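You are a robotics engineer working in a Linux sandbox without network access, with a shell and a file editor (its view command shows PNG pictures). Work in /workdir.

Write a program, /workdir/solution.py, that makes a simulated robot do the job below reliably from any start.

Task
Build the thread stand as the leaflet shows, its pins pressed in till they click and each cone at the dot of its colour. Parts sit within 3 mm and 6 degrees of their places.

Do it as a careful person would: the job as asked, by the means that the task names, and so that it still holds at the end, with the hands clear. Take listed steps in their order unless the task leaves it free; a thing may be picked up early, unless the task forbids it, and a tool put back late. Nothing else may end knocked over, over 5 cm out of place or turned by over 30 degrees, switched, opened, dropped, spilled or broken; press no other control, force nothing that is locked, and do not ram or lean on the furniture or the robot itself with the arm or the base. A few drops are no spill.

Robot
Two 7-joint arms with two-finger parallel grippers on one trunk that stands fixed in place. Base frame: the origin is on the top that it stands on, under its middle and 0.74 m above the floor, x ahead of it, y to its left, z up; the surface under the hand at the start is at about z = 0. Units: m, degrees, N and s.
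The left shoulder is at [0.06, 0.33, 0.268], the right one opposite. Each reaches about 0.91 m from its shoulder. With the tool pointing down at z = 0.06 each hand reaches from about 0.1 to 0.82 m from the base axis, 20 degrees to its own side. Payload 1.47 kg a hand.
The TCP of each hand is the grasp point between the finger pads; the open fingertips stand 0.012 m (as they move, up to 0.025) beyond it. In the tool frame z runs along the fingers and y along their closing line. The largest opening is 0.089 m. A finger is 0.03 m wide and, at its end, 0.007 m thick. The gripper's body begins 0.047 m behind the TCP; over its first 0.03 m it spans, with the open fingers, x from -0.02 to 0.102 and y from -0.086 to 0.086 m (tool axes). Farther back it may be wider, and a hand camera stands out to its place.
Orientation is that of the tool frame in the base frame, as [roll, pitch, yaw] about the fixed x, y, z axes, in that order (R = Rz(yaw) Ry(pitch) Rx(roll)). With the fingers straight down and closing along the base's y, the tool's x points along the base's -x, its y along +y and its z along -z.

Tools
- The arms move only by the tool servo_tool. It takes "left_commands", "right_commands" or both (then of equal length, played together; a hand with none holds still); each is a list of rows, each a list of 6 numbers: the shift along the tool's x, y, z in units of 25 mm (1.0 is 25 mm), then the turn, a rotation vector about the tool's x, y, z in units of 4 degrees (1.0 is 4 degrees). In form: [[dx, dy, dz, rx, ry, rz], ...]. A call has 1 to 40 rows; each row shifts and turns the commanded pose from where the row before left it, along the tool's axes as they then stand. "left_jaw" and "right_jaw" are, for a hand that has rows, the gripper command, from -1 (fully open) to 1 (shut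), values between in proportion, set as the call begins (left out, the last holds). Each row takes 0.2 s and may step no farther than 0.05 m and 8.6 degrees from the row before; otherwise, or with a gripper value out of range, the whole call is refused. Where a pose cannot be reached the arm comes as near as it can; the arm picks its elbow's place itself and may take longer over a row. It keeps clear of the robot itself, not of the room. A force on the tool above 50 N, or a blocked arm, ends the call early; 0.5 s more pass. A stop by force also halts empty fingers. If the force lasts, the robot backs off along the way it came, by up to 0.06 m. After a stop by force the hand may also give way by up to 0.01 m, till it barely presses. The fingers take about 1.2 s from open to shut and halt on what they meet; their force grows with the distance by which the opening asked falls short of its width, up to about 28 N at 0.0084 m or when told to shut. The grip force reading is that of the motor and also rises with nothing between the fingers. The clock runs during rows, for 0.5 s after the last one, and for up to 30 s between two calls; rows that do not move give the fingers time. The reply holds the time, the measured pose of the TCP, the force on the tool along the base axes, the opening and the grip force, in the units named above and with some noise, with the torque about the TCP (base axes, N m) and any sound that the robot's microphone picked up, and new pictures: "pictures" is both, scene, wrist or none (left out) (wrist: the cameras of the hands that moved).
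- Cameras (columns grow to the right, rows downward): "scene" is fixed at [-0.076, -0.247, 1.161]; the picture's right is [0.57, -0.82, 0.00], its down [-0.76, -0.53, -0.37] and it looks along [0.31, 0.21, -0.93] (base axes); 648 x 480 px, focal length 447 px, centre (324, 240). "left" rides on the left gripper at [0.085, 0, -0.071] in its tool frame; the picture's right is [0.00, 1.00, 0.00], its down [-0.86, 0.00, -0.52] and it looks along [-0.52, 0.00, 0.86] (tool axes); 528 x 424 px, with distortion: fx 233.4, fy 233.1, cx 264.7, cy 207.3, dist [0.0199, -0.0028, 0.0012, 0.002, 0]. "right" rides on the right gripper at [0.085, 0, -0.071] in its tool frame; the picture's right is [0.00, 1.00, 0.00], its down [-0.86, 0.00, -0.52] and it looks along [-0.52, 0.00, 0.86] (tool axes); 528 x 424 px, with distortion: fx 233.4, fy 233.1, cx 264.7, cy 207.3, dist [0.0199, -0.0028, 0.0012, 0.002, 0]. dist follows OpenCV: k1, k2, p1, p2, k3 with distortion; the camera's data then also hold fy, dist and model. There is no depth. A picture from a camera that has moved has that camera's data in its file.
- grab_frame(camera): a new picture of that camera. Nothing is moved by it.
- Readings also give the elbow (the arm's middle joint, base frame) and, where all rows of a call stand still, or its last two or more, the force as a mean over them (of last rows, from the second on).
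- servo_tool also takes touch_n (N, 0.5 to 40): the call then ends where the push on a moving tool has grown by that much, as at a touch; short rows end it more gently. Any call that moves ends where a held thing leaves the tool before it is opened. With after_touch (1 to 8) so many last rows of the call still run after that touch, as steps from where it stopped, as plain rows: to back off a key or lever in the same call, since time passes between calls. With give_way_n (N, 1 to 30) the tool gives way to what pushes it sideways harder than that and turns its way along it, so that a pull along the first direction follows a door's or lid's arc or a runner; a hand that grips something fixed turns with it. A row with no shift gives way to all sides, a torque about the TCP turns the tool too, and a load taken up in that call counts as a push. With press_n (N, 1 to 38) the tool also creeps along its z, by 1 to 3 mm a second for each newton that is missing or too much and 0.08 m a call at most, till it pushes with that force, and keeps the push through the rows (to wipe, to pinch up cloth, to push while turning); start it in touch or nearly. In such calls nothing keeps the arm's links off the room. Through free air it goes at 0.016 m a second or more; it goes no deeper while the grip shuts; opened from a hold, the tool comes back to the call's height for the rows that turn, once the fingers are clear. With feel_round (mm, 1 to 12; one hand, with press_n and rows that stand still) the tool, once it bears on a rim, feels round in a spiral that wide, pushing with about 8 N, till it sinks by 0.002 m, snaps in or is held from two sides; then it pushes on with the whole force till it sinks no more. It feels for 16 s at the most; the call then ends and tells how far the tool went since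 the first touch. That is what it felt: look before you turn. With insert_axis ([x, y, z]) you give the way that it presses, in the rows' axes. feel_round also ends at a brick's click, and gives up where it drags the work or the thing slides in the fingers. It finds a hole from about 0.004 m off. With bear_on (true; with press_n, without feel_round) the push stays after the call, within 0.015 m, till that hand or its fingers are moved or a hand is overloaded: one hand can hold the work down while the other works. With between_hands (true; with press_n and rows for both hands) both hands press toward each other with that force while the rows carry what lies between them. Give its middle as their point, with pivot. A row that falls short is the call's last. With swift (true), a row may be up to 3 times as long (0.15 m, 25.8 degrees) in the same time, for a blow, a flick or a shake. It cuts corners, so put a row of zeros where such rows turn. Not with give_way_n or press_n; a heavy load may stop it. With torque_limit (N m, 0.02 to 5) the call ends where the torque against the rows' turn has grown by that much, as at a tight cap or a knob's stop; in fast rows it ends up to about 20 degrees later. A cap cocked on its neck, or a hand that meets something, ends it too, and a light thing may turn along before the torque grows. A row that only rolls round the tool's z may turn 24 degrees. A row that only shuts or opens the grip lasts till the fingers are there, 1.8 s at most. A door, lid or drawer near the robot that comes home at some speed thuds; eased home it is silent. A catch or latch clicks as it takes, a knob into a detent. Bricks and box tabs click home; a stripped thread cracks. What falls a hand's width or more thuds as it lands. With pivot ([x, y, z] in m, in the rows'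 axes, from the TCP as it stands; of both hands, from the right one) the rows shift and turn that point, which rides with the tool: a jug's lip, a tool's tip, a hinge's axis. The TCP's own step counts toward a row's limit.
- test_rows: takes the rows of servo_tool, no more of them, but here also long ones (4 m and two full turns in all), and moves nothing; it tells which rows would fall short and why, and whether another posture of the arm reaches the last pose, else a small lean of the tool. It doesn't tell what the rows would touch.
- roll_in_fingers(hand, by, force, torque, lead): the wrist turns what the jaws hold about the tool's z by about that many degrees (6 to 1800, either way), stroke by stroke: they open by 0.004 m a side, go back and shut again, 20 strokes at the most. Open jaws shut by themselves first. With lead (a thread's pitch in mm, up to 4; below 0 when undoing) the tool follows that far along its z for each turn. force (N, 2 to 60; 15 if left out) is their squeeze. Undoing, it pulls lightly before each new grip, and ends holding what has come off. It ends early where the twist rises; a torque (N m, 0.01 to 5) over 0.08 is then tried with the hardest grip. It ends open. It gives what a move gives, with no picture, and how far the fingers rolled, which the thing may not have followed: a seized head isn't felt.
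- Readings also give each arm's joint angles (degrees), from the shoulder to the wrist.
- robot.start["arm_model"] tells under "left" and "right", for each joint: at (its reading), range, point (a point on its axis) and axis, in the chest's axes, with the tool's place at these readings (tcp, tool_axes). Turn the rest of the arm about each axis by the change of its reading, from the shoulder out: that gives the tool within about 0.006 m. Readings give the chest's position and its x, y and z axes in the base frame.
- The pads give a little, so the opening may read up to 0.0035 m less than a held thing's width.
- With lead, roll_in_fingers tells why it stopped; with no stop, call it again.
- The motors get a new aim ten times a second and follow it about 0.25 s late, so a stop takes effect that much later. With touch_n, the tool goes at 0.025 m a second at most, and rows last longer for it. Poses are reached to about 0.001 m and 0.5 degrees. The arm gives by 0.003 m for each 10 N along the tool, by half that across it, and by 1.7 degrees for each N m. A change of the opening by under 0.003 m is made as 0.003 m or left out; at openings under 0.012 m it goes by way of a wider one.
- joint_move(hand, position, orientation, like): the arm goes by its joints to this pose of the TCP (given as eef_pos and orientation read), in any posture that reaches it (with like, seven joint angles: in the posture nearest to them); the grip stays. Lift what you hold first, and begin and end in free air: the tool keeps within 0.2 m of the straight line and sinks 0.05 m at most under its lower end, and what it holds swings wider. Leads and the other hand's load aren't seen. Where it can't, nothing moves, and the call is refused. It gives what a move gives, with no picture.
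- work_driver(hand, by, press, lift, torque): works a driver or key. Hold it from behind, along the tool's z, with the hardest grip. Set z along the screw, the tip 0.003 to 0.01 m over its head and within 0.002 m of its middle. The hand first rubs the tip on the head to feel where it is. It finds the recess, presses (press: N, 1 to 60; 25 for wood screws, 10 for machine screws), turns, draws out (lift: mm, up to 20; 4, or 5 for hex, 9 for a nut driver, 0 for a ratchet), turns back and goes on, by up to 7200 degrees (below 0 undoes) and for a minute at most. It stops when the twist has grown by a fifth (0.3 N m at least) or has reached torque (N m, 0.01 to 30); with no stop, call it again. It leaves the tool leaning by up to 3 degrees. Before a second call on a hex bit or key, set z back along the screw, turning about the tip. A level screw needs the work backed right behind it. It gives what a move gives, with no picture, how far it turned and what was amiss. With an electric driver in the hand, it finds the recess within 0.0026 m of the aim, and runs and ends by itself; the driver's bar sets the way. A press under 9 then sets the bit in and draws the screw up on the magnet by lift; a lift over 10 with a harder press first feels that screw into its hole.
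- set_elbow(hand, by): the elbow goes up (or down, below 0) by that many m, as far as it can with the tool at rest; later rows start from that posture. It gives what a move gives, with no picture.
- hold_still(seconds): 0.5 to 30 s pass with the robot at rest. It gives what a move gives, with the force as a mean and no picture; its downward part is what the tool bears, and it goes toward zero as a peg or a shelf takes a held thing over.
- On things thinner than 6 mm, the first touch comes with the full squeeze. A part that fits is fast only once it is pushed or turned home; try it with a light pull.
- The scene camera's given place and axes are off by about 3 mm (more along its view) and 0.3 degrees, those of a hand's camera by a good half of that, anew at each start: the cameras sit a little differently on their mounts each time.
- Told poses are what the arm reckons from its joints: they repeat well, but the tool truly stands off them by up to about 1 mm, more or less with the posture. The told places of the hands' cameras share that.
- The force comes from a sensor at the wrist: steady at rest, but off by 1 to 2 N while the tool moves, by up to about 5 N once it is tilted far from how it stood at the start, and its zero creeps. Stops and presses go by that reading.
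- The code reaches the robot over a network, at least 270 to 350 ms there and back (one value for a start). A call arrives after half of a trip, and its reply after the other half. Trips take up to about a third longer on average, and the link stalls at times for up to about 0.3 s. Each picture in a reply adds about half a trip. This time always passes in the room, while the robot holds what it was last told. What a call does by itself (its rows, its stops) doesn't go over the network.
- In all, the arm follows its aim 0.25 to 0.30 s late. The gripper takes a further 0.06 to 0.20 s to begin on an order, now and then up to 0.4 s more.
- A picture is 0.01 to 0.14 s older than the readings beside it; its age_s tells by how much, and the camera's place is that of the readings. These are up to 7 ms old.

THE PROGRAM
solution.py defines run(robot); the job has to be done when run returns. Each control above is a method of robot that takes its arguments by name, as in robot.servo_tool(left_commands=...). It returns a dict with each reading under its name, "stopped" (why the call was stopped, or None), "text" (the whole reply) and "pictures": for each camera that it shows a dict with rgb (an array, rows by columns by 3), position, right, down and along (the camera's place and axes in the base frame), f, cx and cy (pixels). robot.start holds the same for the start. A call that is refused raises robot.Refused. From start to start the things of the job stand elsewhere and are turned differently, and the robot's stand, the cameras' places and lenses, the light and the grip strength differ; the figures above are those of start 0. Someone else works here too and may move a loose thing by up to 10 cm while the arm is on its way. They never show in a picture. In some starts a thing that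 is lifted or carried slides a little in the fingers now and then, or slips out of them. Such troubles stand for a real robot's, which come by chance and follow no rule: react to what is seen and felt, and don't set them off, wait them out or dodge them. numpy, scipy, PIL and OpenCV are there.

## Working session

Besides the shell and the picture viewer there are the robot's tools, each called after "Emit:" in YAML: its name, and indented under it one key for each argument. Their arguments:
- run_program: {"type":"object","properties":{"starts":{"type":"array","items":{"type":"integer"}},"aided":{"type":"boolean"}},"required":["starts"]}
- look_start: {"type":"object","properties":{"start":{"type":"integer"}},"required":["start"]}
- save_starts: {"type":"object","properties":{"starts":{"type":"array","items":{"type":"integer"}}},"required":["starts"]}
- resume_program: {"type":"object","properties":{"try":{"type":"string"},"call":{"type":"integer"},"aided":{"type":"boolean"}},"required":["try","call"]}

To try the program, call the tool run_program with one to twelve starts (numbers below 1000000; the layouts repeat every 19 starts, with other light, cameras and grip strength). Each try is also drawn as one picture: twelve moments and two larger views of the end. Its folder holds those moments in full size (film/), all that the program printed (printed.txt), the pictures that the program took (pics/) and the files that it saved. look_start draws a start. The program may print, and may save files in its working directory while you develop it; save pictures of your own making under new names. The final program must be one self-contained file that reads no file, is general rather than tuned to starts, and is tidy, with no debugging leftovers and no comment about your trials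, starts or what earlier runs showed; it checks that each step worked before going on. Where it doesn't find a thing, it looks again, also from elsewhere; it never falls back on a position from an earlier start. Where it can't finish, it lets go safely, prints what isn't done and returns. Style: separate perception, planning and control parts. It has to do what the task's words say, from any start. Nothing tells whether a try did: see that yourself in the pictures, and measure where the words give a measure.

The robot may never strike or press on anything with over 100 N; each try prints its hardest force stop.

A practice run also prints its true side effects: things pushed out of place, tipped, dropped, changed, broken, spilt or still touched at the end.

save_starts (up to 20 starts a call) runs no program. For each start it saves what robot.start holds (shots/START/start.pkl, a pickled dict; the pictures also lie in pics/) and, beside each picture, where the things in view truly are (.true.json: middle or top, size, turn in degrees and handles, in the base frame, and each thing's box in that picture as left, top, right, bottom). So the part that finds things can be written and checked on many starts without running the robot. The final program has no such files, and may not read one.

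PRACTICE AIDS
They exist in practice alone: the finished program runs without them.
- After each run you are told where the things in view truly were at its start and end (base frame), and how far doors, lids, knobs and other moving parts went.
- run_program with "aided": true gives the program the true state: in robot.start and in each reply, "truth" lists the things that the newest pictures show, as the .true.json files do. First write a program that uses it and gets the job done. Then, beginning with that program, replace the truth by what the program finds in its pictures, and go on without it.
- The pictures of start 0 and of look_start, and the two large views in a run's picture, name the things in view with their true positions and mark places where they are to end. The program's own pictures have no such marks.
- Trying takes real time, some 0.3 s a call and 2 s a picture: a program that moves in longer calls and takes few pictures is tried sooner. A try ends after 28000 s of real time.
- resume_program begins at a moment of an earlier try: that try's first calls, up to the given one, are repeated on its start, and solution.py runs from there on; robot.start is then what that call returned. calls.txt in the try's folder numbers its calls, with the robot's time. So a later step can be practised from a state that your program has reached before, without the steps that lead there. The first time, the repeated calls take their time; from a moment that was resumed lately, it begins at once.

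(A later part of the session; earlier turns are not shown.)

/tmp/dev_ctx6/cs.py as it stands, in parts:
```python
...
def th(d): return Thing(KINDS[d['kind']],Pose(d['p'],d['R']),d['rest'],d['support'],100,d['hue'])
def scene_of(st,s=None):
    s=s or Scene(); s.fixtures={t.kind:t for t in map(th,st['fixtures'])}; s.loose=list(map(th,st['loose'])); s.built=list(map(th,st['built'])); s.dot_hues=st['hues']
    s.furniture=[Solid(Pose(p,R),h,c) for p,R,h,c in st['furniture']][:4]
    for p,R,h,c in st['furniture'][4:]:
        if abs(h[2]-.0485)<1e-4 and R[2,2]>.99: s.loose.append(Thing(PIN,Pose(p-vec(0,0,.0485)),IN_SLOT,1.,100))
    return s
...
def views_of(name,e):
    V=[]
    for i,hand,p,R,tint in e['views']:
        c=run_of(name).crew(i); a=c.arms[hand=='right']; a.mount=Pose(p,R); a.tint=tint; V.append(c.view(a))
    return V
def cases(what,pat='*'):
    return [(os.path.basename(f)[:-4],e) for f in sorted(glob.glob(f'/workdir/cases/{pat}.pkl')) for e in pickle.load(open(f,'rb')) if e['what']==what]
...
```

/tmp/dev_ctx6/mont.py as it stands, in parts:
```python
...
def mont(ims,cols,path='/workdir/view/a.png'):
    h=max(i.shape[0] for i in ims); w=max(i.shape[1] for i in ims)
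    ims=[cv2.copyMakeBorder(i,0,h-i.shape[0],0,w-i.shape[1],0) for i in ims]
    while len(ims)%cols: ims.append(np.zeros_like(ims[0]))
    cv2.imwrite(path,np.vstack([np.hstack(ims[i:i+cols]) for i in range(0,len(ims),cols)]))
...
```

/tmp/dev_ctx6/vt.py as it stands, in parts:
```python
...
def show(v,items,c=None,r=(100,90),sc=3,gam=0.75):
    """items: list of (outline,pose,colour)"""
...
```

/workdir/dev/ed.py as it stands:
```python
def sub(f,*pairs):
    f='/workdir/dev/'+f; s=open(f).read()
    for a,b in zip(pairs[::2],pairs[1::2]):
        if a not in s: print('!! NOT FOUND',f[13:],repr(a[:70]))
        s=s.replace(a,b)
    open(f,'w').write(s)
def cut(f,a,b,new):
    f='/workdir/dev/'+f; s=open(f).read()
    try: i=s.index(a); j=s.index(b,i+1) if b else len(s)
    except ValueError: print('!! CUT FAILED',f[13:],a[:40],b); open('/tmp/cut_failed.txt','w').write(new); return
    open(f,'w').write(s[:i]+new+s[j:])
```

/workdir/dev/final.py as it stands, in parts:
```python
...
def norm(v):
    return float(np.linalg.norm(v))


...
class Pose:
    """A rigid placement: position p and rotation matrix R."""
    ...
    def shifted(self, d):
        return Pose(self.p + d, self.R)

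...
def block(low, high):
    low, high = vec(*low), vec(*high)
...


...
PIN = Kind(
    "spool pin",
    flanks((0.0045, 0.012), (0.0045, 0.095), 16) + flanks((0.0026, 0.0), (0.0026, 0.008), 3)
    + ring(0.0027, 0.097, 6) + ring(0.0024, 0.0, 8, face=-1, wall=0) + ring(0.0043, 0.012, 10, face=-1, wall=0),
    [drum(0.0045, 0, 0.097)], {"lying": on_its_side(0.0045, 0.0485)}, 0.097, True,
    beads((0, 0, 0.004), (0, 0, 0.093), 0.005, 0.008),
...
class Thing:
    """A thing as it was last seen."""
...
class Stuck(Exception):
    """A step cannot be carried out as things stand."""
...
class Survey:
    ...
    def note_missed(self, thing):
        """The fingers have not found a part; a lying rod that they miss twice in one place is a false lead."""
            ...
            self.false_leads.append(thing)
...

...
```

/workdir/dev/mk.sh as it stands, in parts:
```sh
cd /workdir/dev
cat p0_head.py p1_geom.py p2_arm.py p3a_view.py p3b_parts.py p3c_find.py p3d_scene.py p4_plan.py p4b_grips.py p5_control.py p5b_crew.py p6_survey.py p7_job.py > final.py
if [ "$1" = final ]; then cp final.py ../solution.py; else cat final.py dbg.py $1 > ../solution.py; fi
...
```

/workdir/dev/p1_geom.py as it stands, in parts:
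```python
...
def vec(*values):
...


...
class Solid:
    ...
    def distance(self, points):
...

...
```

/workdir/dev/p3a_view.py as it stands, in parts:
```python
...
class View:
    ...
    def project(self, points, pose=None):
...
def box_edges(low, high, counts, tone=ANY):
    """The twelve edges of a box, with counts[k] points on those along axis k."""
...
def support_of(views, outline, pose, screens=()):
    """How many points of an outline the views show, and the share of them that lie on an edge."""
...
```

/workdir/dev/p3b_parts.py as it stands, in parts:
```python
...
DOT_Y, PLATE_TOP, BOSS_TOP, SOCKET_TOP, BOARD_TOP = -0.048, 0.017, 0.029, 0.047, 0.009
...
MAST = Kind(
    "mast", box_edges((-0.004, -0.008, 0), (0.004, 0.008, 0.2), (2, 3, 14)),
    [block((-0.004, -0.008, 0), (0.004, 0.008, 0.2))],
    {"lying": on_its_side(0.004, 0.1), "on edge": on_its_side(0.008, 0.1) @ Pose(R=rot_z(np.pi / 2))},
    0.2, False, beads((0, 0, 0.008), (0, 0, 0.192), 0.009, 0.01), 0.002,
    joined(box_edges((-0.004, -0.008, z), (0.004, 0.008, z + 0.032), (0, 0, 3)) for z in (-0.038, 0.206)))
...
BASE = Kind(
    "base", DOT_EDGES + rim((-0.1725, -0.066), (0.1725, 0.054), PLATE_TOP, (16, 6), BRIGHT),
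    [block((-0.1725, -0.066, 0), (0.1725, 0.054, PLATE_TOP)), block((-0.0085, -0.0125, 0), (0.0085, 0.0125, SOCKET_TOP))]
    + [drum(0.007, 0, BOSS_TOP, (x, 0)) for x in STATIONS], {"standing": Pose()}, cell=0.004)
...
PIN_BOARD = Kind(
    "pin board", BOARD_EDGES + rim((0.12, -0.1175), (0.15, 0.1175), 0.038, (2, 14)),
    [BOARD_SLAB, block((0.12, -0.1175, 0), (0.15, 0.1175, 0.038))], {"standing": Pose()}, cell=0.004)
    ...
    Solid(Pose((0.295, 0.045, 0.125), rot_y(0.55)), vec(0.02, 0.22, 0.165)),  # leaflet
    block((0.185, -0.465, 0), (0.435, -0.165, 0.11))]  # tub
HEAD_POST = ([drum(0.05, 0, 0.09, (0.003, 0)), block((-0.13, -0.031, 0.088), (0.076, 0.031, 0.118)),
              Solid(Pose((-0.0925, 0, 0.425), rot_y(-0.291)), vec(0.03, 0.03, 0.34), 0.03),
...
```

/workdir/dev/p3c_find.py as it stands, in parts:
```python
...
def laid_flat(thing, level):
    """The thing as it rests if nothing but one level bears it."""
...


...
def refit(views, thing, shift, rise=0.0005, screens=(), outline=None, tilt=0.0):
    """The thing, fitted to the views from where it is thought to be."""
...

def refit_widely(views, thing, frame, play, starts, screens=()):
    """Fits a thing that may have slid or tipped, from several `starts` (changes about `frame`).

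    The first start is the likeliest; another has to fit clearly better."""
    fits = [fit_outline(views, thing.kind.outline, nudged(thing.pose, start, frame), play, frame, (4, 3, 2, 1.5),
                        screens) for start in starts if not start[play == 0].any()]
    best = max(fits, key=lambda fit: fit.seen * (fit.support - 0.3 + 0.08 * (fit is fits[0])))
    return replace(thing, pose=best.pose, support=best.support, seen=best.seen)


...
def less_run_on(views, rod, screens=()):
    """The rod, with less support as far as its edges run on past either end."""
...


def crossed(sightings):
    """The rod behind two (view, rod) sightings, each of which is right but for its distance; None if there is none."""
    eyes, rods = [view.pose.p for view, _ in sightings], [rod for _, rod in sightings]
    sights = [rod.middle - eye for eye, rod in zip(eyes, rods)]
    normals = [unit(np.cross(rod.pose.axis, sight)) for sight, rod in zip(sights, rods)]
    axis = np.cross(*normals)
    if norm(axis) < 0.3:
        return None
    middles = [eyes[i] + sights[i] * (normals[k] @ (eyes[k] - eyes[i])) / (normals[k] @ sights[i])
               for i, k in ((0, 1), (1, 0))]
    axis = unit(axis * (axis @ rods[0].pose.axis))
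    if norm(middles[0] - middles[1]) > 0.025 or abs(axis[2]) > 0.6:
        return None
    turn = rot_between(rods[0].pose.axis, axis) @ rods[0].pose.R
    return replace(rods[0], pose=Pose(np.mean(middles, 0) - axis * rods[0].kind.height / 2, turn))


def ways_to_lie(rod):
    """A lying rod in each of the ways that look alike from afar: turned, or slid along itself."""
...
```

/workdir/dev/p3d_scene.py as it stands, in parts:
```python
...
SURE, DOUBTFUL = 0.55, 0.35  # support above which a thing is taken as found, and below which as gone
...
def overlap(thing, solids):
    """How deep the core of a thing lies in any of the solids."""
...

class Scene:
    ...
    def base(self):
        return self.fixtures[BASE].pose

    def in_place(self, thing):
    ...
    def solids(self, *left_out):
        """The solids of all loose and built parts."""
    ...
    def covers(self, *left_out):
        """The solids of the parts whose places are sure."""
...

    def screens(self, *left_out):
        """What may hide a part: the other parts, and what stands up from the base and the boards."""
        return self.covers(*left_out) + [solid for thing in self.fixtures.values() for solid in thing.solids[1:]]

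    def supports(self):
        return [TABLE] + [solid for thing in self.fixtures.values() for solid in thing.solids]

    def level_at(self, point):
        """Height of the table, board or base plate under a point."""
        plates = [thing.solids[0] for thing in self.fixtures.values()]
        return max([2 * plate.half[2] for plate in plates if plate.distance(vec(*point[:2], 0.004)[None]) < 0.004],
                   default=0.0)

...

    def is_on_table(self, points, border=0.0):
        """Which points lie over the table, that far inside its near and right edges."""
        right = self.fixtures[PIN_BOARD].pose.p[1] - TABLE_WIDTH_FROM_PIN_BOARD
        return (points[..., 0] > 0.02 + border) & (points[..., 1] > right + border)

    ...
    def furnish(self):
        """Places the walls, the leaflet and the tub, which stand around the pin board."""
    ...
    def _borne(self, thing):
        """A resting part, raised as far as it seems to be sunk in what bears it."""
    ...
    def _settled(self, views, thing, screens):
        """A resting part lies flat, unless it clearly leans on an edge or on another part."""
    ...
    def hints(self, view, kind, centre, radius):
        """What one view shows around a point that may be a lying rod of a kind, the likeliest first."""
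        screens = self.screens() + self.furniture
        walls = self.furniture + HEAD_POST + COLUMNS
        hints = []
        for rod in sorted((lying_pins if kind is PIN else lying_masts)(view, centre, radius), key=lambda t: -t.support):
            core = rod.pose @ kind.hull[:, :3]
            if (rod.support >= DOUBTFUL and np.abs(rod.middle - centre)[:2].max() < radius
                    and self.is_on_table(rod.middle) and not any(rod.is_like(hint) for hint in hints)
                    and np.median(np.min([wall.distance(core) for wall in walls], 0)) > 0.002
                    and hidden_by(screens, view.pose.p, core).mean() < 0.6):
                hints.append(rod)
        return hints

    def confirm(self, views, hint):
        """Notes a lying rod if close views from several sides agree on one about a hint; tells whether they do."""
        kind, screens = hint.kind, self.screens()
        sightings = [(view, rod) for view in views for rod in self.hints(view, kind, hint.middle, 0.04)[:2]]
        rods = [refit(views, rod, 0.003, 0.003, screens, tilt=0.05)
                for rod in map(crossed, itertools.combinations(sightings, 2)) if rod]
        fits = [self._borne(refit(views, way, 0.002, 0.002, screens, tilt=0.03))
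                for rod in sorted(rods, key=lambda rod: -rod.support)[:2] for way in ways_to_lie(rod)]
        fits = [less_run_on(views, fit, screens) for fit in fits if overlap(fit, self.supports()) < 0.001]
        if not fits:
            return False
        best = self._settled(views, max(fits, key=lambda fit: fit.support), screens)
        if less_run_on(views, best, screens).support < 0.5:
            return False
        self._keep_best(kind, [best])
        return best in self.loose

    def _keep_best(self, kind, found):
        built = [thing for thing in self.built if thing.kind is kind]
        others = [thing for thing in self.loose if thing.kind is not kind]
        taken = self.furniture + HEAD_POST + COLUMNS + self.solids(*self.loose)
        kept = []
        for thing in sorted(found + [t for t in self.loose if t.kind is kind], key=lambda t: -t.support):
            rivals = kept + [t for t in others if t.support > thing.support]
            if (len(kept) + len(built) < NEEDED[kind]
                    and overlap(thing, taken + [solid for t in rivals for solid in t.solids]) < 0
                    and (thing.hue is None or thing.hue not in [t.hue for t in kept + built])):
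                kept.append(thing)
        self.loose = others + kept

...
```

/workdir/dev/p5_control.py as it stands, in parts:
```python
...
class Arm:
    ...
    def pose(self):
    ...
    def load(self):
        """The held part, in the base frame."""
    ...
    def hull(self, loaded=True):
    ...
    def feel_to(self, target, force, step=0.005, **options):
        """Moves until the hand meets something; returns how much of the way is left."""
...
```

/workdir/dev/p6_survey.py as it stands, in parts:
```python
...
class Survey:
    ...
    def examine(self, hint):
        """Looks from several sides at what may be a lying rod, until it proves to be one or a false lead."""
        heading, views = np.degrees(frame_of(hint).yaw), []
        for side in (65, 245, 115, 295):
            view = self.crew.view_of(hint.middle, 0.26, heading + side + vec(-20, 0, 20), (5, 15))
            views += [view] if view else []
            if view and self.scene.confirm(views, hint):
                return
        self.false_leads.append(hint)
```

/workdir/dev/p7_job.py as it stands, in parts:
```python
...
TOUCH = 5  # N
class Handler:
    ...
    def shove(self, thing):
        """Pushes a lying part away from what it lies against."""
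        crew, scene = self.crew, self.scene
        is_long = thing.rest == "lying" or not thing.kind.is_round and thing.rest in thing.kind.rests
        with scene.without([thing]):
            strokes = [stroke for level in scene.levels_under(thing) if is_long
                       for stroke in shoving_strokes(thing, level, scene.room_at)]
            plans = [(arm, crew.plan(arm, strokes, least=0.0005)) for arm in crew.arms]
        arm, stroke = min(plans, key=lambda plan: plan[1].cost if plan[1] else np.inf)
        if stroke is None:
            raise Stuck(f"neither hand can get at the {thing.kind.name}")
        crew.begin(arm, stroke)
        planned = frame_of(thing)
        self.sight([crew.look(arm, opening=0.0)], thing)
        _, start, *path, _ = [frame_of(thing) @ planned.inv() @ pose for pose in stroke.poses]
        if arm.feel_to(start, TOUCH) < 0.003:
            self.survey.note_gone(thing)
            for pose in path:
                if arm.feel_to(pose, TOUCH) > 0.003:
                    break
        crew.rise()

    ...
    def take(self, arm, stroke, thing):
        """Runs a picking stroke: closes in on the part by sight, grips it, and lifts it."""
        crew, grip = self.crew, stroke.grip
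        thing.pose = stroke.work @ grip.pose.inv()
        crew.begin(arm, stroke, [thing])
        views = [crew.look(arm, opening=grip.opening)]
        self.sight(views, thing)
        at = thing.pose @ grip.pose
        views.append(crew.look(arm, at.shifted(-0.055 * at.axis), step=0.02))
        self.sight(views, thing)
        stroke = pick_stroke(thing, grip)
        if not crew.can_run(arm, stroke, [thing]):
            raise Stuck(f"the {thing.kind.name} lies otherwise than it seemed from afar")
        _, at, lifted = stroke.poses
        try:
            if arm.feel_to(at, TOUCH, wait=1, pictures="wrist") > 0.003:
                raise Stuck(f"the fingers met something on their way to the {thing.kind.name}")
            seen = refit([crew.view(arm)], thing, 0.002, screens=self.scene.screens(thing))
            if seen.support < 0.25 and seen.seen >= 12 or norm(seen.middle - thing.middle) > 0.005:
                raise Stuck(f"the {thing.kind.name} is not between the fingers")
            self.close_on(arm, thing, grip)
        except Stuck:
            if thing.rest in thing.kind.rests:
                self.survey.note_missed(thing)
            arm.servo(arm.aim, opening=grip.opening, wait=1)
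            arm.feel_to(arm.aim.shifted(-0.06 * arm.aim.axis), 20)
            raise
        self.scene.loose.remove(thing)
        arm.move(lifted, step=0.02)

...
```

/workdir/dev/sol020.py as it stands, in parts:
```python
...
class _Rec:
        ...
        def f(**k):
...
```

View /workdir/view/a.png

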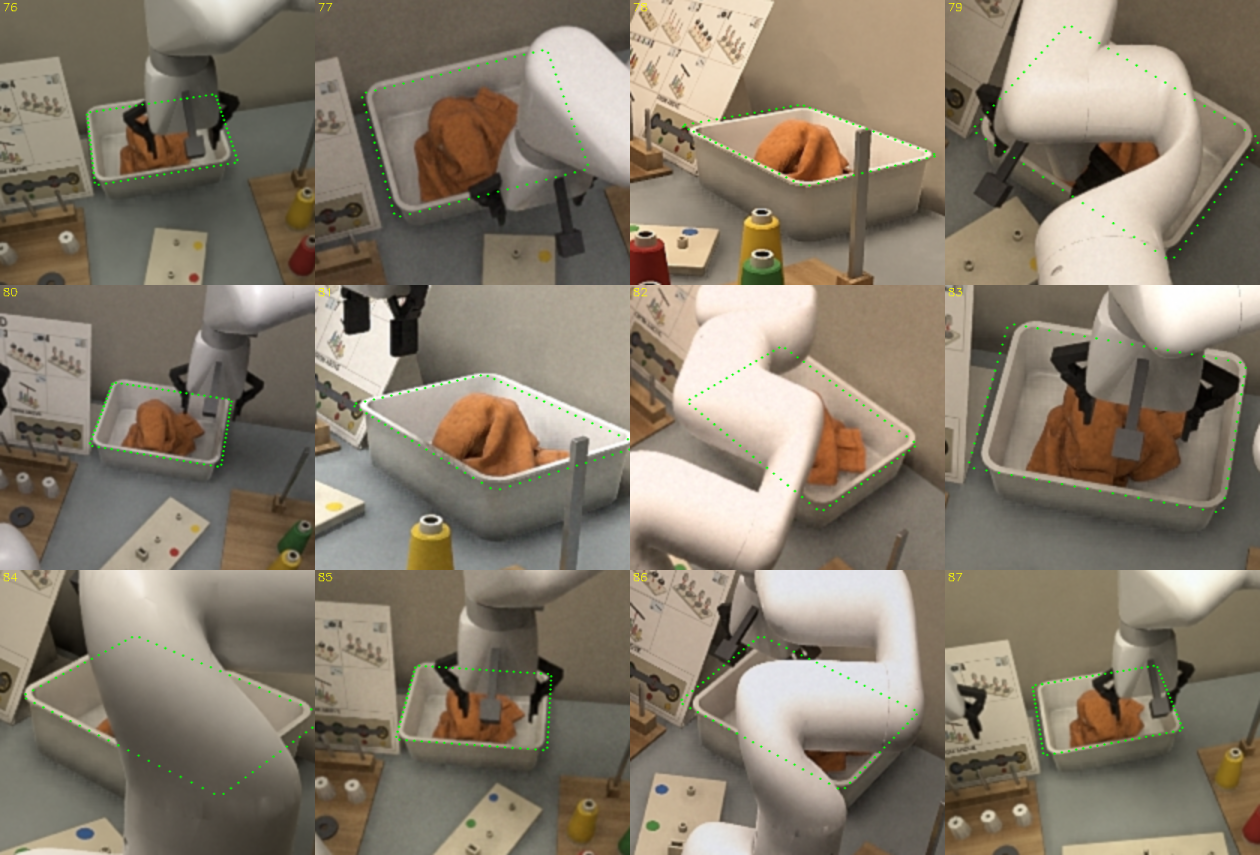

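```bash
cd /workdir/dev; python3 - <<'E'
from ed import *
sub('p3b_parts.py','''    block((0.185, -0.465, 0), (0.435, -0.165, 0.11))]  # tub
''','''    block((0.172, -0.48, 0), (0.435, -0.19, 0.11)),  # tub
    block((0.153, -0.497, 0.05), (0.435, -0.172, 0.088))]  # its rim
''')
sub('p3d_scene.py','''        """What may hide a part: the other parts, and what stands up from the base and the boards."""
        return self.covers(*left_out) + [solid for thing in self.fixtures.values() for solid in thing.solids[1:]]
''','''        """What may hide a part: the other parts, the furniture, the base, and what stands up from the boards."""
        return self.covers(*left_out) + self.furniture + [
            solid for kind, thing in self.fixtures.items() for solid in thing.solids[kind is not BASE:]]
''',
'''        screens = self.screens() + self.furniture
        walls =''','''        screens = self.screens()
        walls =''')
cut('p3d_scene.py','    def confirm(self','    def _keep_best','''    def _rods_behind(self, sightings):
        """Where a rod may lie by several (view, rod) sightings: where two cross, or where one meets a level."""
        for view, rod in sightings:
            for level in (0, BOARD_TOP, PLATE_TOP):
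                lowered = slid_to_level(view, rod, level)
                if level <= self.level_at(lowered.middle) + 0.001:
                    yield lowered
        yield from filter(None, map(crossed, itertools.combinations(sightings, 2)))

    def confirm(self, views, hint):
        """Notes a lying rod if close views from several sides agree on one about a hint; tells whether they do."""
        kind, screens = hint.kind, self.screens()
        sightings = [(view, rod) for view in views for rod in self.hints(view, kind, hint.middle, 0.04)[:2]]
        rods = [refit(views, rod, 0.003, 0.003, screens, tilt=0.05) for rod in self._rods_behind(sightings)]
        rods = sorted((rod for rod in rods if overlap(rod, self.supports()) < 0.003), key=weight_of, reverse=True)
        fits = [self._borne(refit(views, way, 0.002, 0.002, screens, tilt=0.03))
                for rod in rods[:2] for way in ways_to_lie(rod)]
        fits = [less_run_on(views, fit, screens) for fit in fits if overlap(fit, self.supports()) < 0.001]
        if not fits:
            return False
        best = self._settled(views, max(fits, key=weight_of), screens)
        if less_run_on(views, best, screens).support < 0.5 or not shows_both_sides(views, best, screens):
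            return False
        self._keep_best(kind, [best])
        return best in self.loose

''')
sub('p3c_find.py','''def crossed(sightings):''','''def shows_both_sides(views, rod, screens):
    """Whether one of the views shows a pin's two flanks; a mast has edges enough to need no such proof."""
    flanks = [rod.kind.outline[side * rod.kind.outline.radius > 0.004] for side in (-1, 1)]
    fits = [[support_of([view], flank, rod.pose, screens) for flank in flanks] for view in views]
    return rod.kind is MAST or any(a.support + b.support > 0.84 and a.seen + b.seen >= 16 for a, b in fits)


def slid_to_level(view, rod, level):
    """A lying rod, moved along the line of sight until it lies on a level."""
    sight = rod.middle - view.pose.p
    return replace(rod, pose=rod.pose.shifted(sight * (laid_flat(rod, level).middle - rod.middle)[2] / sight[2]))


def crossed(sightings):''',
'''def refit_widely(views''','''def weight_of(fit, bonus=0.0):
    """How much speaks for a fit, against others of which more or less is in view."""
    return fit.seen * (fit.support - 0.3 + bonus)


def refit_widely(views''',
'key=lambda fit: fit.seen * (fit.support - 0.3 + 0.08 * (fit is fits[0])))','key=lambda fit: weight_of(fit, 0.08 * (fit is fits[0])))')
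sub('cs.py',"    return s\n_runs","    if PIN_BOARD in s.fixtures: s.furnish()\n    return s\n_runs")
sub('p6_survey.py','if view and self.scene.confirm(views, hint):','if view and len(views) > 1 and self.scene.confirm(views, hint):')
E
sh mk.sh trace.py
cat > evc2.py <<'E'
from cs import *
import sys
from multiprocessing import Pool
def episodes(pat):
    """last confirm case of each examine"""
    C=cases('confirm',pat); out=[]
    for (n,e),nx in zip(C,C[1:]+[None]):
        if nx is None or nx[0]!=n or len(nx[1]['views'])<=len(e['views']): out.append((n,e))
    return [(n,e) for n,e in out if len(e['views'])>1]
def one(a):
    n,e=a; V=views_of(n,e); h=th(e['hint']); t0=time.time()
    for k in range(2,len(V)+1):
        s=scene_of(e['before']); s.loose=[t for t in s.loose if not(t.kind is h.kind and t.support<DOUBTFUL)]; L=list(s.loose)
        if s.confirm(V[:k],h):
            b=[t for t in s.loose if t not in L][0]
            return n,e['views'][-1][0],e['ok'],k,b.kind.name,b.pose.p,b.pose.R,b.rest,b.support,b.seen,less_run_on(V[:k],b,s.screens(b)).support
    return n,e['views'][-1][0],e['ok'],0
if __name__=='__main__':
    E=episodes(sys.argv[1]); print(len(E))
    with Pool(2) as p: Rz=p.map(one,E,chunksize=4)
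    pickle.dump(Rz,open('/tmp/evc2.pkl','wb'))
E
time python3 evc2.py '*'
```

```text
100
real	2m52.817s
user	5m27.779s
sys	0m0.723s
```

```bash
cd /workdir/dev; cat > evc3.py <<'E'
from evc2 import *
Rz=pickle.load(open('/tmp/evc2.pkl','rb')); E=episodes('*'); ims=[]
print('old ok',sum(r[2] for r in Rz),'new ok',sum(r[3]>0 for r in Rz))
for (n,e),r in zip(E,Rz):
    if r[2]!=(r[3]>0) or (len(sys.argv)>1 and r[3]):
        V=views_of(n,e); h=th(e['hint'])
        if r[3]: b=Thing(KINDS[r[4]],Pose(r[5],r[6]),r[7]); print(n,r[1],'old',r[2],'new',r[3],r[4],(b.middle*1e3).round(),round(r[8],2),r[9],round(r[10],2))
        else:
            b=[th(d) for d in e['after']['loose'] if d['kind']==h.kind.name and norm(th(d).middle-h.middle)<.08][0]; print(n,r[1],'old',r[2],'new NO',(b.middle*1e3).round(),round(b.support,2))
        for v in V[:2]: ims.append(lab(show(v,[(b.kind.outline[::2],b.pose,(0,255,0) if r[3] else (0,0,255))],c=b.middle,r=(60,50) if b.kind is PIN else (120,100),sc=2 if b.kind is PIN else 1),f'{n[-3:]} {r[1]}'))
mont(ims,6)
E
python3 evc3.py
```

```text
old ok 14 new ok 10
019_start88 105 old True new NO [262.  -9.  20.] 0.63
019_start88 171 old True new NO [255. -22.  22.] 0.8
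020_start106 67 old True new NO [ 498. -153.    4.] 0.59
020_start106 164 old False new 2 spool pin [ 501. -150.    4.] 0.54 46 0.54
020_start106 275 old True new NO [ 193. -127.   22.] 0.5
020_start106 311 old True new NO [ 421. -175.    4.] 0.65
020_start106 315 old True new NO [ 421. -176.    4.] 0.74
020_start106 398 old False new 3 spool pin [ 501. -145.    5.] 0.58 97 0.58
020_start106 524 old True new NO [ 210. -537.   14.] 0.59
020_start106 780 old True new NO [ 177. -247.   22.] 0.55
020_start106 807 old True new NO [ 177. -246.   22.] 0.54
020_start106 840 old False new 2 spool pin [ 499. -151.    5.] 0.69 60 0.69
020_start106 1133 old False new 2 spool pin [ 498. -151.    4.] 0.64 56 0.64
020_start106 1183 old True new NO [ 178. -235.   22.] 0.51
020_start106 1284 old False new 3 spool pin [ 502. -148.    4.] 0.55 97 0.55
020_start106 1296 old False new 3 spool pin [ 502. -151.    4.] 0.53 60 0.53
020_start106 1493 old True new NO [ 182. -206.   22.] 0.52
020_start109 105 old False new 2 spool pin [552. 299.   4.] 0.62 100 0.51
```

View /workdir/view/a.png

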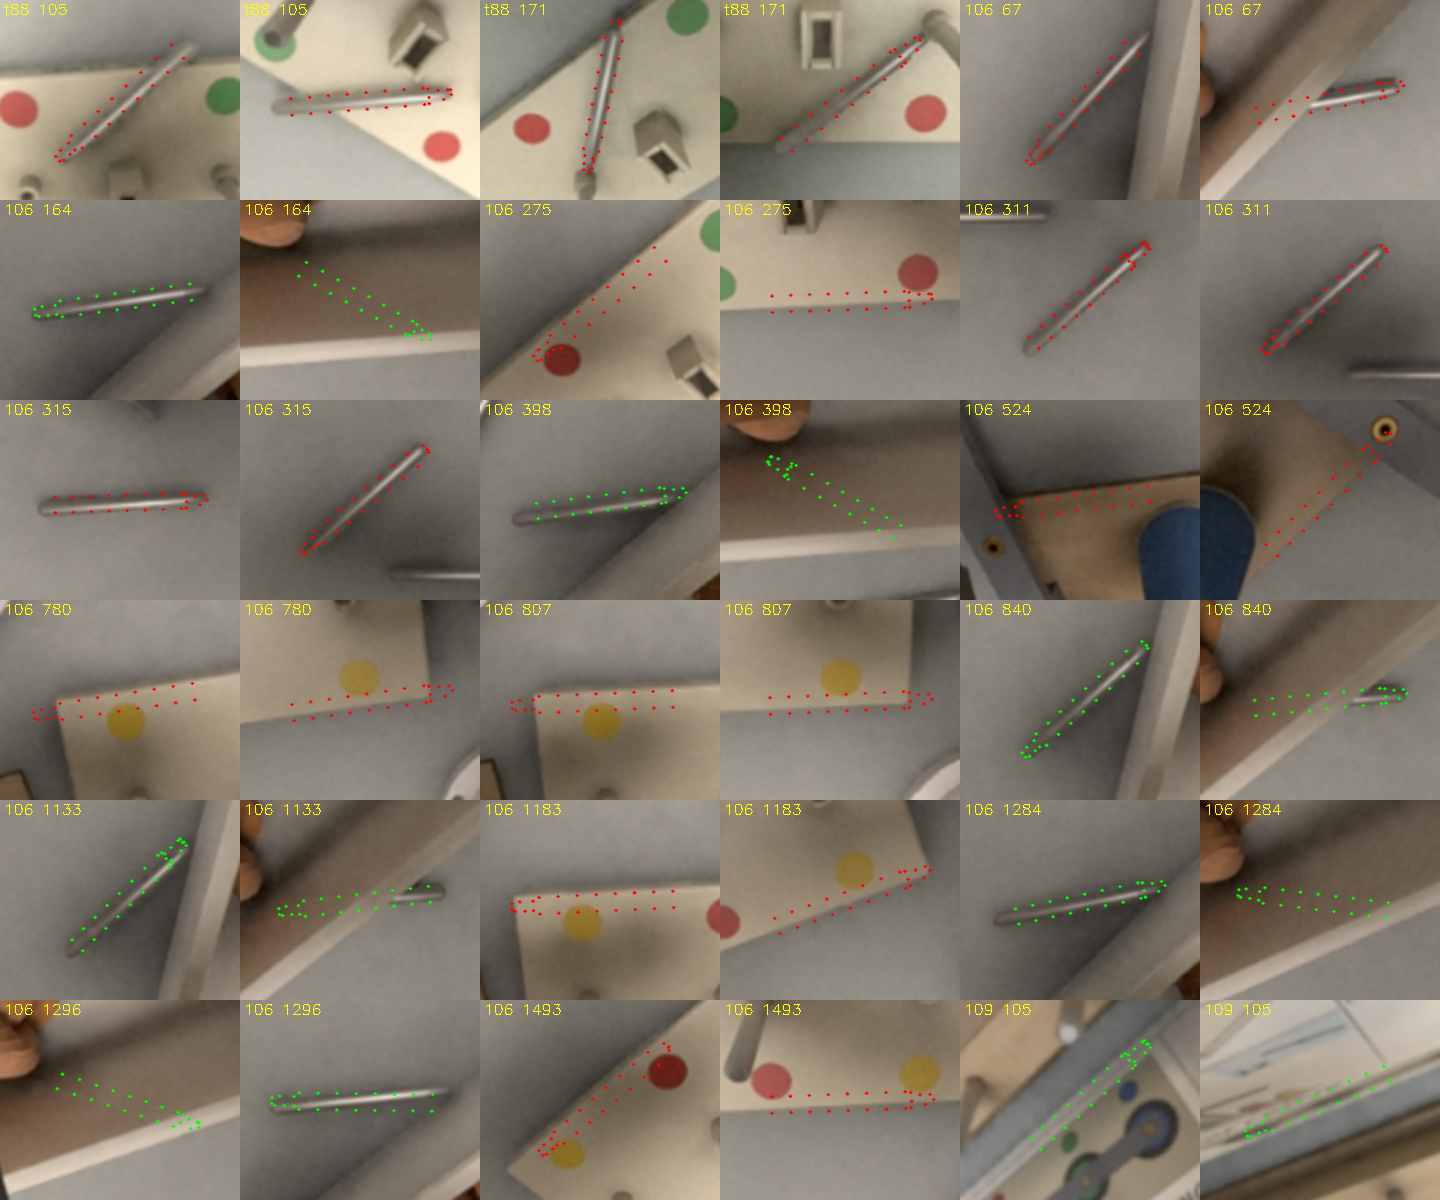

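```bash
cd /workdir/dev; cat > evc.py <<'E'
from evc2 import *
def detail(s,V,hint):
    kind,screens=hint.kind,s.screens()
    S=[(v,r) for v in V for r in s.hints(v,kind,hint.middle,.04)[:2]]
    print('   sightings',[(V.index(v),(r.middle*1e3).round().tolist(),round(r.support,2)) for v,r in S])
    rods=[refit(V,r,.003,.003,screens,tilt=.05) for r in s._rods_behind(S)]
    print('   rods',[((f.middle*1e3).round().tolist(),round(f.support,2),f.seen,round(overlap(f,s.supports())*1e3,1)) for f in rods])
    rods=sorted((r for r in rods if overlap(r,s.supports())<.003),key=weight_of,reverse=True)
    fits=[s._borne(refit(V,w,.002,.002,screens,tilt=.03)) for r in rods[:2] for w in ways_to_lie(r)]
    fits=[less_run_on(V,f,screens) for f in fits if overlap(f,s.supports())<.001]
    if fits:
        b=s._settled(V,max(fits,key=weight_of),screens); print('   best',b.middle*1e3,round(b.support,2),b.seen,round(less_run_on(V,b,screens).support,2),shows_both_sides(V,b,screens),round(overlap(b,s.supports())*1e3,1),round(overlap(b,s.furniture)*1e3,1)); return b
E
./py <<'E'
from evc import *
for n,e in episodes('*'):
    if (n[-2:],e['views'][-1][0]) in (('88',105),('88',171),('06',67),('06',311),('09',105)):
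        s=scene_of(e['before']); print(n,e['views'][-1][0],[(t.rest[:6],round(t.support,2),(t.middle*1e3).round().tolist()) for t in s.loose if t.kind is PIN],len(s.built)); detail(s,views_of(n,e),th(e['hint']))
E
```

```text
019_start88 105 [('in its', 1.0, [451.0, 416.0, 58.0]), ('as it ', 0.0, [223.0, -71.0, 65.0])] 2
   sightings []
   rods []
019_start88 171 [('lying', 0.0, [259.0, -11.0, 20.0])] 3
   sightings [(0, [275.0, 11.0, 9.0], 0.37)]
   rods [([277.0, 7.0, 4.0], 0.31, 56, np.float64(6.9)), ([277.0, 14.0, 14.0], 0.32, 73, np.float64(5.2)), ([277.0, 17.0, 23.0], 0.38, 108, np.float64(-3.0))]
   best [272.24   5.88  21.82] 0.53 106 0.31 True -2.3 -173.7
020_start106 67 [('in its', 1.0, [500.0, 182.0, 58.0]), ('in its', 1.0, [500.0, 249.0, 58.0]), ('in its', 1.0, [499.0, 316.0, 58.0]), ('as it ', 0.0, [321.0, 18.0, 65.0])] 0
   sightings [(0, [498.0, -150.0, 9.0], 1.0), (0, [474.0, -179.0, 9.0], 0.36), (1, [495.0, -159.0, 9.0], 0.68)]
   rods [([499.0, -151.0, -2.0], 0.76, 61, np.float64(4.6)), ([474.0, -181.0, 5.0], 0.39, 76, np.float64(1.9)), ([495.0, -158.0, -1.0], 0.66, 68, np.float64(4.4)), ([497.0, -155.0, -1.0], 0.55, 65, np.float64(4.7))]
   best [ 466.34 -190.13    4.5 ] 0.27 96 0.03 False -2.0 -37.0
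020_start106 311 [('in its', 1.0, [499.0, 316.0, 58.0]), ('lying', 0.65, [421.0, -175.0, 4.0]), ('lying', 0.0, [192.0, -126.0, 22.0])] 1
   sightings [(0, [423.0, -187.0, 9.0], 0.82), (1, [419.0, -167.0, 9.0], 1.0), (1, [416.0, -136.0, 9.0], 0.49)]
   rods [([424.0, -186.0, 5.0], 0.4, 52, np.float64(-1.5)), ([422.0, -169.0, 1.0], 0.58, 26, np.float64(1.7)), ([415.0, -136.0, 3.0], 0.27, 44, np.float64(0.6)), ([421.0, -175.0, 7.0], 0.57, 62, np.float64(-2.1))]
   best [ 420.99 -174.92    4.73] 0.8 13 0.8 False -2.2 -97.9
020_start109 105 [('in its', 1.0, [500.0, 348.0, 58.0]), ('in its', 1.0, [500.0, 415.0, 58.0]), ('as it ', 0.0, [500.0, 281.0, 57.0])] 1
   sightings [(0, [554.0, 300.0, 9.0], 0.56), (0, [552.0, 268.0, 9.0], 0.36), (1, [549.0, 299.0, 9.0], 0.9), (1, [548.0, 331.0, 9.0], 0.89), (2, [553.0, 307.0, 9.0], 0.71), (2, [553.0, 332.0, 9.0], 0.47), (3, [548.0, 306.0, 9.0], 0.94), (3, [560.0, 261.0, 9.0], 0.91)]
   rods [([553.0, 299.0, 2.0], 0.62, 190, np.float64(1.5)), ([552.0, 267.0, 2.0], 0.57, 200, np.float64(1.3)), ([549.0, 299.0, 7.0], 0.47, 198, np.float64(-3.4)), ([548.0, 333.0, 2.0], 0.47, 190, np.float64(2.7)), ([553.0, 310.0, 1.0], 0.6, 168, np.float64(3.7)), ([554.0, 336.0, 5.0], 0.45, 180, np.float64(-0.9)), ([547.0, 306.0, 2.0], 0.42, 204, np.float64(1.7)), ([559.0, 259.0, 8.0], 0.54, 166, np.float64(-5.2)), ([551.0, 299.0, 8.0], 0.63, 198, np.float64(-3.6)), ([550.0, 306.0, 9.0], 0.61, 194, np.float64(-6.0)), ([554.0, 259.0, -3.0], 0.62, 159, np.float64(8.1)), ([550.0, 301.0, 10.0], 0.58, 189, np.float64(-2.1)), ([550.0, 318.0, 12.0], 0.45, 189, np.float64(-8.0)), ([551.0, 329.0, 12.0], 0.39, 195, np.float64(-8.8)), ([550.0, 306.0, 11.0], 0.53, 194, np.float64(-5.8)), ([551.0, 319.0, 8.0], 0.6, 197, np.float64(-4.4))]
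   best [552.57 305.21   4.5 ] 0.64 197 0.5 True -2.0 -5.5
```

```bash
cd /workdir/dev; python3 - <<'E'
from ed import *
cut('p3d_scene.py','    def screens(self','    def supports','''    def screens(self, *left_out):
        """What may hide a part: the other parts, the furniture, and what stands up from the base and the boards."""
        raised = [solid for thing in self.fixtures.values() for solid in thing.solids[1:]]
        return self.covers(*left_out) + self.furniture + raised

''')
cut('p3d_scene.py','    def level_at(self','    def is_on_table','''    def level_at(self, point, margin=0.0):
        """Height of the table, board or base plate under a point."""
        plates, foot = [thing.solids[0] for thing in self.fixtures.values()], vec(*point[:2], 0.004)[None]
        return max([2 * plate.half[2] for plate in plates if plate.distance(foot) <= margin], default=0.0)

    def levels_under(self, thing):
        return sorted({self.level_at(point, 0.004) for point in thing.pose @ thing.kind.hull[:, :3]})

''')
sub('p3d_scene.py','''        kind, screens = hint.kind, self.screens()
        sightings''','''        kind, screens = hint.kind, self.screens() + self.fixtures[BASE].solids[:1]
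        sightings''',
'''        rods = sorted((rod for rod in rods if overlap(rod, self.supports()) < 0.003), key=weight_of, reverse=True)
        fits = [self._borne(refit(views, way, 0.002, 0.002, screens, tilt=0.03))
                for rod in rods[:2] for way in ways_to_lie(rod)]
''','''        fits = [self._borne(refit(views, way, 0.002, 0.002, screens, tilt=0.03))
                for rod in sorted(rods, key=weight_of)[-3:] for way in ways_to_lie(self._borne(rod))]
''')
sub('p7_job.py','''        if stroke is None:
            raise Stuck(f"neither hand''','''        if stroke is None:
            self.survey.note_missed(thing)
            raise Stuck(f"neither hand''',
'''            if arm.feel_to(at, TOUCH, wait=1, pictures="wrist") > 0.003:
                raise Stuck(f"the fingers met something on their way to the {thing.kind.name}")
''','''            is_there = arm.feel_to(at, TOUCH, wait=1, pictures="wrist") < 0.003
            if not is_there:
                raise Stuck(f"the fingers met something on their way to the {thing.kind.name}")
''')
sub('evc.py','s.screens()','s.screens()+s.fixtures[BASE].solids[:1]','''    rods=sorted((r for r in rods if overlap(r,s.supports())<.003),key=weight_of,reverse=True)
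''','','for r in rods[:2] for w in ways_to_lie(r)','for r in sorted(rods,key=weight_of)[-3:] for w in ways_to_lie(s._borne(r))')
E
grep -n "def distance" -A8 p1_geom.py; sh mk.sh trace.py; time python3 evc2.py '*'; python3 evc3.py
```

```text
126:    def distance(self, points):
127-        local = np.abs((points - self.pose.p) @ self.pose.R) - self.half
128-        flat = local[:, :2] + self.corner
129-        side = np.hypot(*np.maximum(flat, 0).T) + np.minimum(flat.max(1), 0) - self.corner
130-        return (np.hypot(np.maximum(side, 0), np.maximum(local[:, 2], 0))
131-                + np.minimum(np.maximum(side, local[:, 2]), 0))
132-
133-    def moved(self, pose):
134-        return Solid(pose @ self.pose, self.half, self.corner)
100
old ok 14 new ok 20
019_start88 158 old False new 2 spool pin [251. -26.  22.] 0.64 81 0.64
020_start106 63 old False new 2 spool pin [ 502. -144.    4.] 0.6 53 0.6
020_start106 133 old False new 2 spool pin [545. 123.   4.] 0.55 92 0.51
020_start106 152 old False new 2 spool pin [ 502. -149.    4.] 0.6 78 0.6
020_start106 164 old False new 2 spool pin [ 496. -153.    4.] 0.53 46 0.51
020_start106 275 old True new NO [ 193. -127.   22.] 0.5
020_start106 311 old True new NO [ 421. -175.    4.] 0.65
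020_start106 315 old True new NO [ 421. -176.    4.] 0.74
020_start106 398 old False new 2 spool pin [ 506. -138.    4.] 0.59 46 0.53
020_start106 524 old True new NO [ 210. -537.   14.] 0.59
020_start106 608 old False new 3 spool pin [ 352. -584.   14.] 0.63 95 0.61
020_start106 780 old True new NO [ 177. -247.   22.] 0.55
020_start106 807 old True new NO [ 177. -246.   22.] 0.54
020_start106 840 old False new 2 spool pin [ 498. -150.    4.] 0.64 63 0.64
020_start106 928 old False new 3 spool pin [ 500. -157.    5.] 0.53 97 0.53
020_start106 1025 old False new 4 spool pin [ 353. -583.   14.] 0.64 103 0.55
020_start106 1133 old False new 2 spool pin [ 498. -151.    4.] 0.65 56 0.65
020_start106 1183 old True new NO [ 178. -235.   22.] 0.51
020_start106 1284 old False new 2 spool pin [ 502. -147.    5.] 0.56 45 0.56
020_start106 1296 old False new 3 spool pin [ 503. -151.    4.] 0.53 57 0.53
020_start106 1493 old True new NO [ 182. -206.   22.] 0.52
020_start109 105 old False new 4 spool pin [553. 311.   4.] 0.67 197 0.54
real	4m27.148s
user	8m34.111s
sys	0m0.653s
```

```bash
cd /workdir/dev; ./py <<'E'
from evc import *
Rz=pickle.load(open('/tmp/evc2.pkl','rb')); E=episodes('*'); ims=[]
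for (n,e),r in zip(E,Rz):
    if r[3] and r[4]=='spool pin':
        V=views_of(n,e)[:r[3]]; b=Thing(KINDS[r[4]],Pose(r[5],r[6]),r[7]); s=scene_of(e['before']); sc=s.screens()+s.fixtures[BASE].solids[:1]
        ends=PIN.outline[np.abs(PIN.outline.radius)<.004]
        print(n[-3:],r[1],(b.middle*1e3).round(),round(r[8],2),round(r[10],2),'ends',round(support_of(V,ends,b.pose,sc).support,2),'views',[(lambda f:(round(f.support,2),f.seen))(support_of([v],PIN.outline,b.pose,sc)) for v in V],
          'hint',[round(max([h.support for h in s.hints(v,PIN,b.middle,.04)],default=0),2) for v in V])
        if r[1] in (133,608,1025,105) and n[-2:]!='88':
            for v in (V+V)[:4]: ims.append(lab(show(v,[(b.kind.outline[::3],b.pose,(0,255,0))],c=b.middle,r=(70,55),sc=2),f'{n[-3:]} {r[1]}'))
mont(ims,4)
E
```

```text
t88 105 [262.  -9.  22.] 0.64 0.6 ends 0.62 views [(0.49, 46), (0.44, 45)] hint [1.0, 0.53]
t88 158 [251. -26.  22.] 0.64 0.64 ends 0.65 views [(0.55, 41), (0.54, 40)] hint [0.96, 0.5]
t88 171 [253. -25.  22.] 0.8 0.73 ends 0.66 views [(0.85, 50), (0.75, 41)] hint [0.93, 0.56]
t88 191 [240. 121.   4.] 0.74 0.72 ends 0.76 views [(0.66, 52), (0.81, 45)] hint [1.0, 0.99]
101 182 [309.  53.   4.] 0.53 0.51 ends 0.52 views [(0.64, 46), (0.27, 21)] hint [1.0, 0.46]
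106 63 [ 502. -144.    4.] 0.6 0.6 ends 0.53 views [(0.6, 44), (0.44, 10)] hint [0.99, 0]
106 67 [ 501. -152.    4.] 0.73 0.73 ends 0.65 views [(0.63, 40), (0.82, 14)] hint [1.0, 0.69]
106 133 [545. 123.   4.] 0.55 0.51 ends 0.33 views [(0.54, 46), (0.56, 46)] hint [1.0, 0.79]
106 152 [ 502. -149.    4.] 0.6 0.6 ends 0.45 views [(0.36, 46), (0.56, 32)] hint [1.0, 0.97]
106 164 [ 496. -153.    4.] 0.53 0.51 ends 0.38 views [(0.51, 46), (0.0, 0)] hint [1.0, 0]
106 261 [ 419. -176.    4.] 0.64 0.64 ends 0.69 views [(0.56, 54), (0.48, 52)] hint [0.85, 0.97]
106 398 [ 506. -138.    4.] 0.59 0.53 ends 0.53 views [(0.6, 46), (0.0, 0)] hint [1.0, 0]
106 608 [ 352. -584.   14.] 0.63 0.61 ends 0.33 views [(0.43, 40), (0.23, 45), (0.23, 18)] hint [0, 0.77, 0]
106 840 [ 498. -150.    4.] 0.64 0.64 ends 0.57 views [(0.62, 47), (0.56, 16)] hint [0.97, 0]
106 928 [ 500. -157.    5.] 0.53 0.53 ends 0.54 views [(0.48, 45), (0.0, 0), (0.58, 52)] hint [1.0, 0, 1.0]
106 1025 [ 353. -583.   14.] 0.64 0.55 ends 0.47 views [(0.16, 8), (0.38, 46), (0.12, 8), (0.49, 46)] hint [0, 0.49, 0, 0.74]
106 1133 [ 498. -151.    4.] 0.65 0.65 ends 0.6 views [(0.62, 49), (0.77, 7)] hint [0.98, 0]
106 1284 [ 502. -147.    5.] 0.56 0.56 ends 0.56 views [(0.58, 45), (0.0, 0)] hint [1.0, 0]
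106 1296 [ 503. -151.    4.] 0.53 0.53 ends 0.58 views [(0.0, 0), (0.5, 46), (0.69, 12)] hint [0, 0.98, 0]
109 105 [553. 311.   4.] 0.67 0.54 ends 0.43 views [(0.46, 54), (0.49, 46), (0.58, 52), (0.55, 45)] hint [0.57, 0.97, 0.73, 0.88]
```

View /workdir/view/a.png

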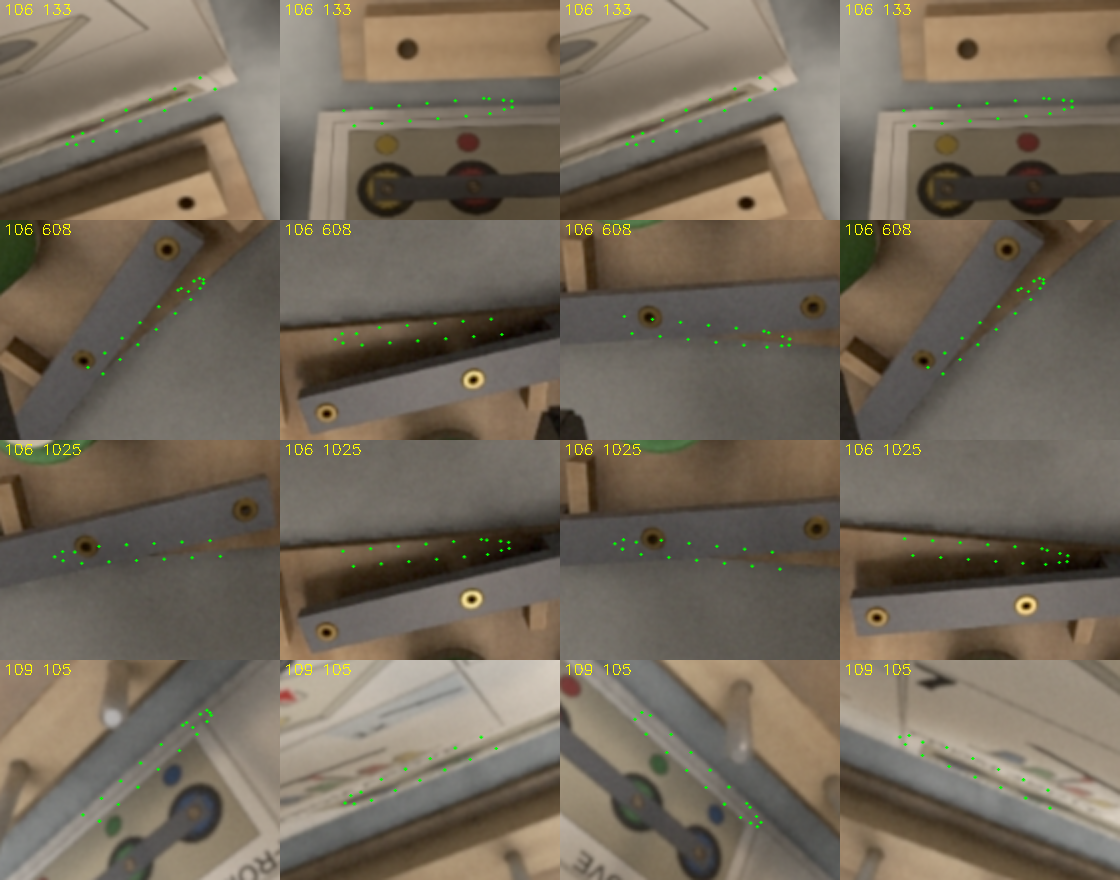

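```bash
cd /workdir/dev; ./py <<'E'
from evc import *
ims=[]
for n,e in episodes('*'):
    if (n[-3:],e['views'][-1][0]) in (('106',133),('109',105)):
        s=scene_of(e['before']); b=s.fixtures[PIN_BOARD].pose.p; print(b)
        for v in views_of(n,e)[:4:3] if n[-1]=='9' else views_of(n,e)[:2]:
            im=np.ascontiguousarray(v.rgb[...,::-1].clip(0,255).astype(np.uint8))
            L=s.furniture[2]
            O=box_edges(-L.half,L.half,(2,30,30)); P=L.pose@O.point[O.point[:,0]<-.019]; P=P[P[:,2]>0]
            for uv in v.project(P): cv2.circle(im,tuple(uv.round().astype(int).tolist()),1,(0,255,0),-1)
            for x,c in ((.18,(0,0,255)),(.2,(255,0,0))):
                for uv in v.project(b+np.linspace((x,-.17,0),(x,.26,0),30)): cv2.circle(im,tuple(uv.round().astype(int).tolist()),1,c,-1)
            ims.append(im)
mont(ims,2)
E
```

```text
[0.36 0.22 0.  ]
[0.36 0.32 0.  ]
```

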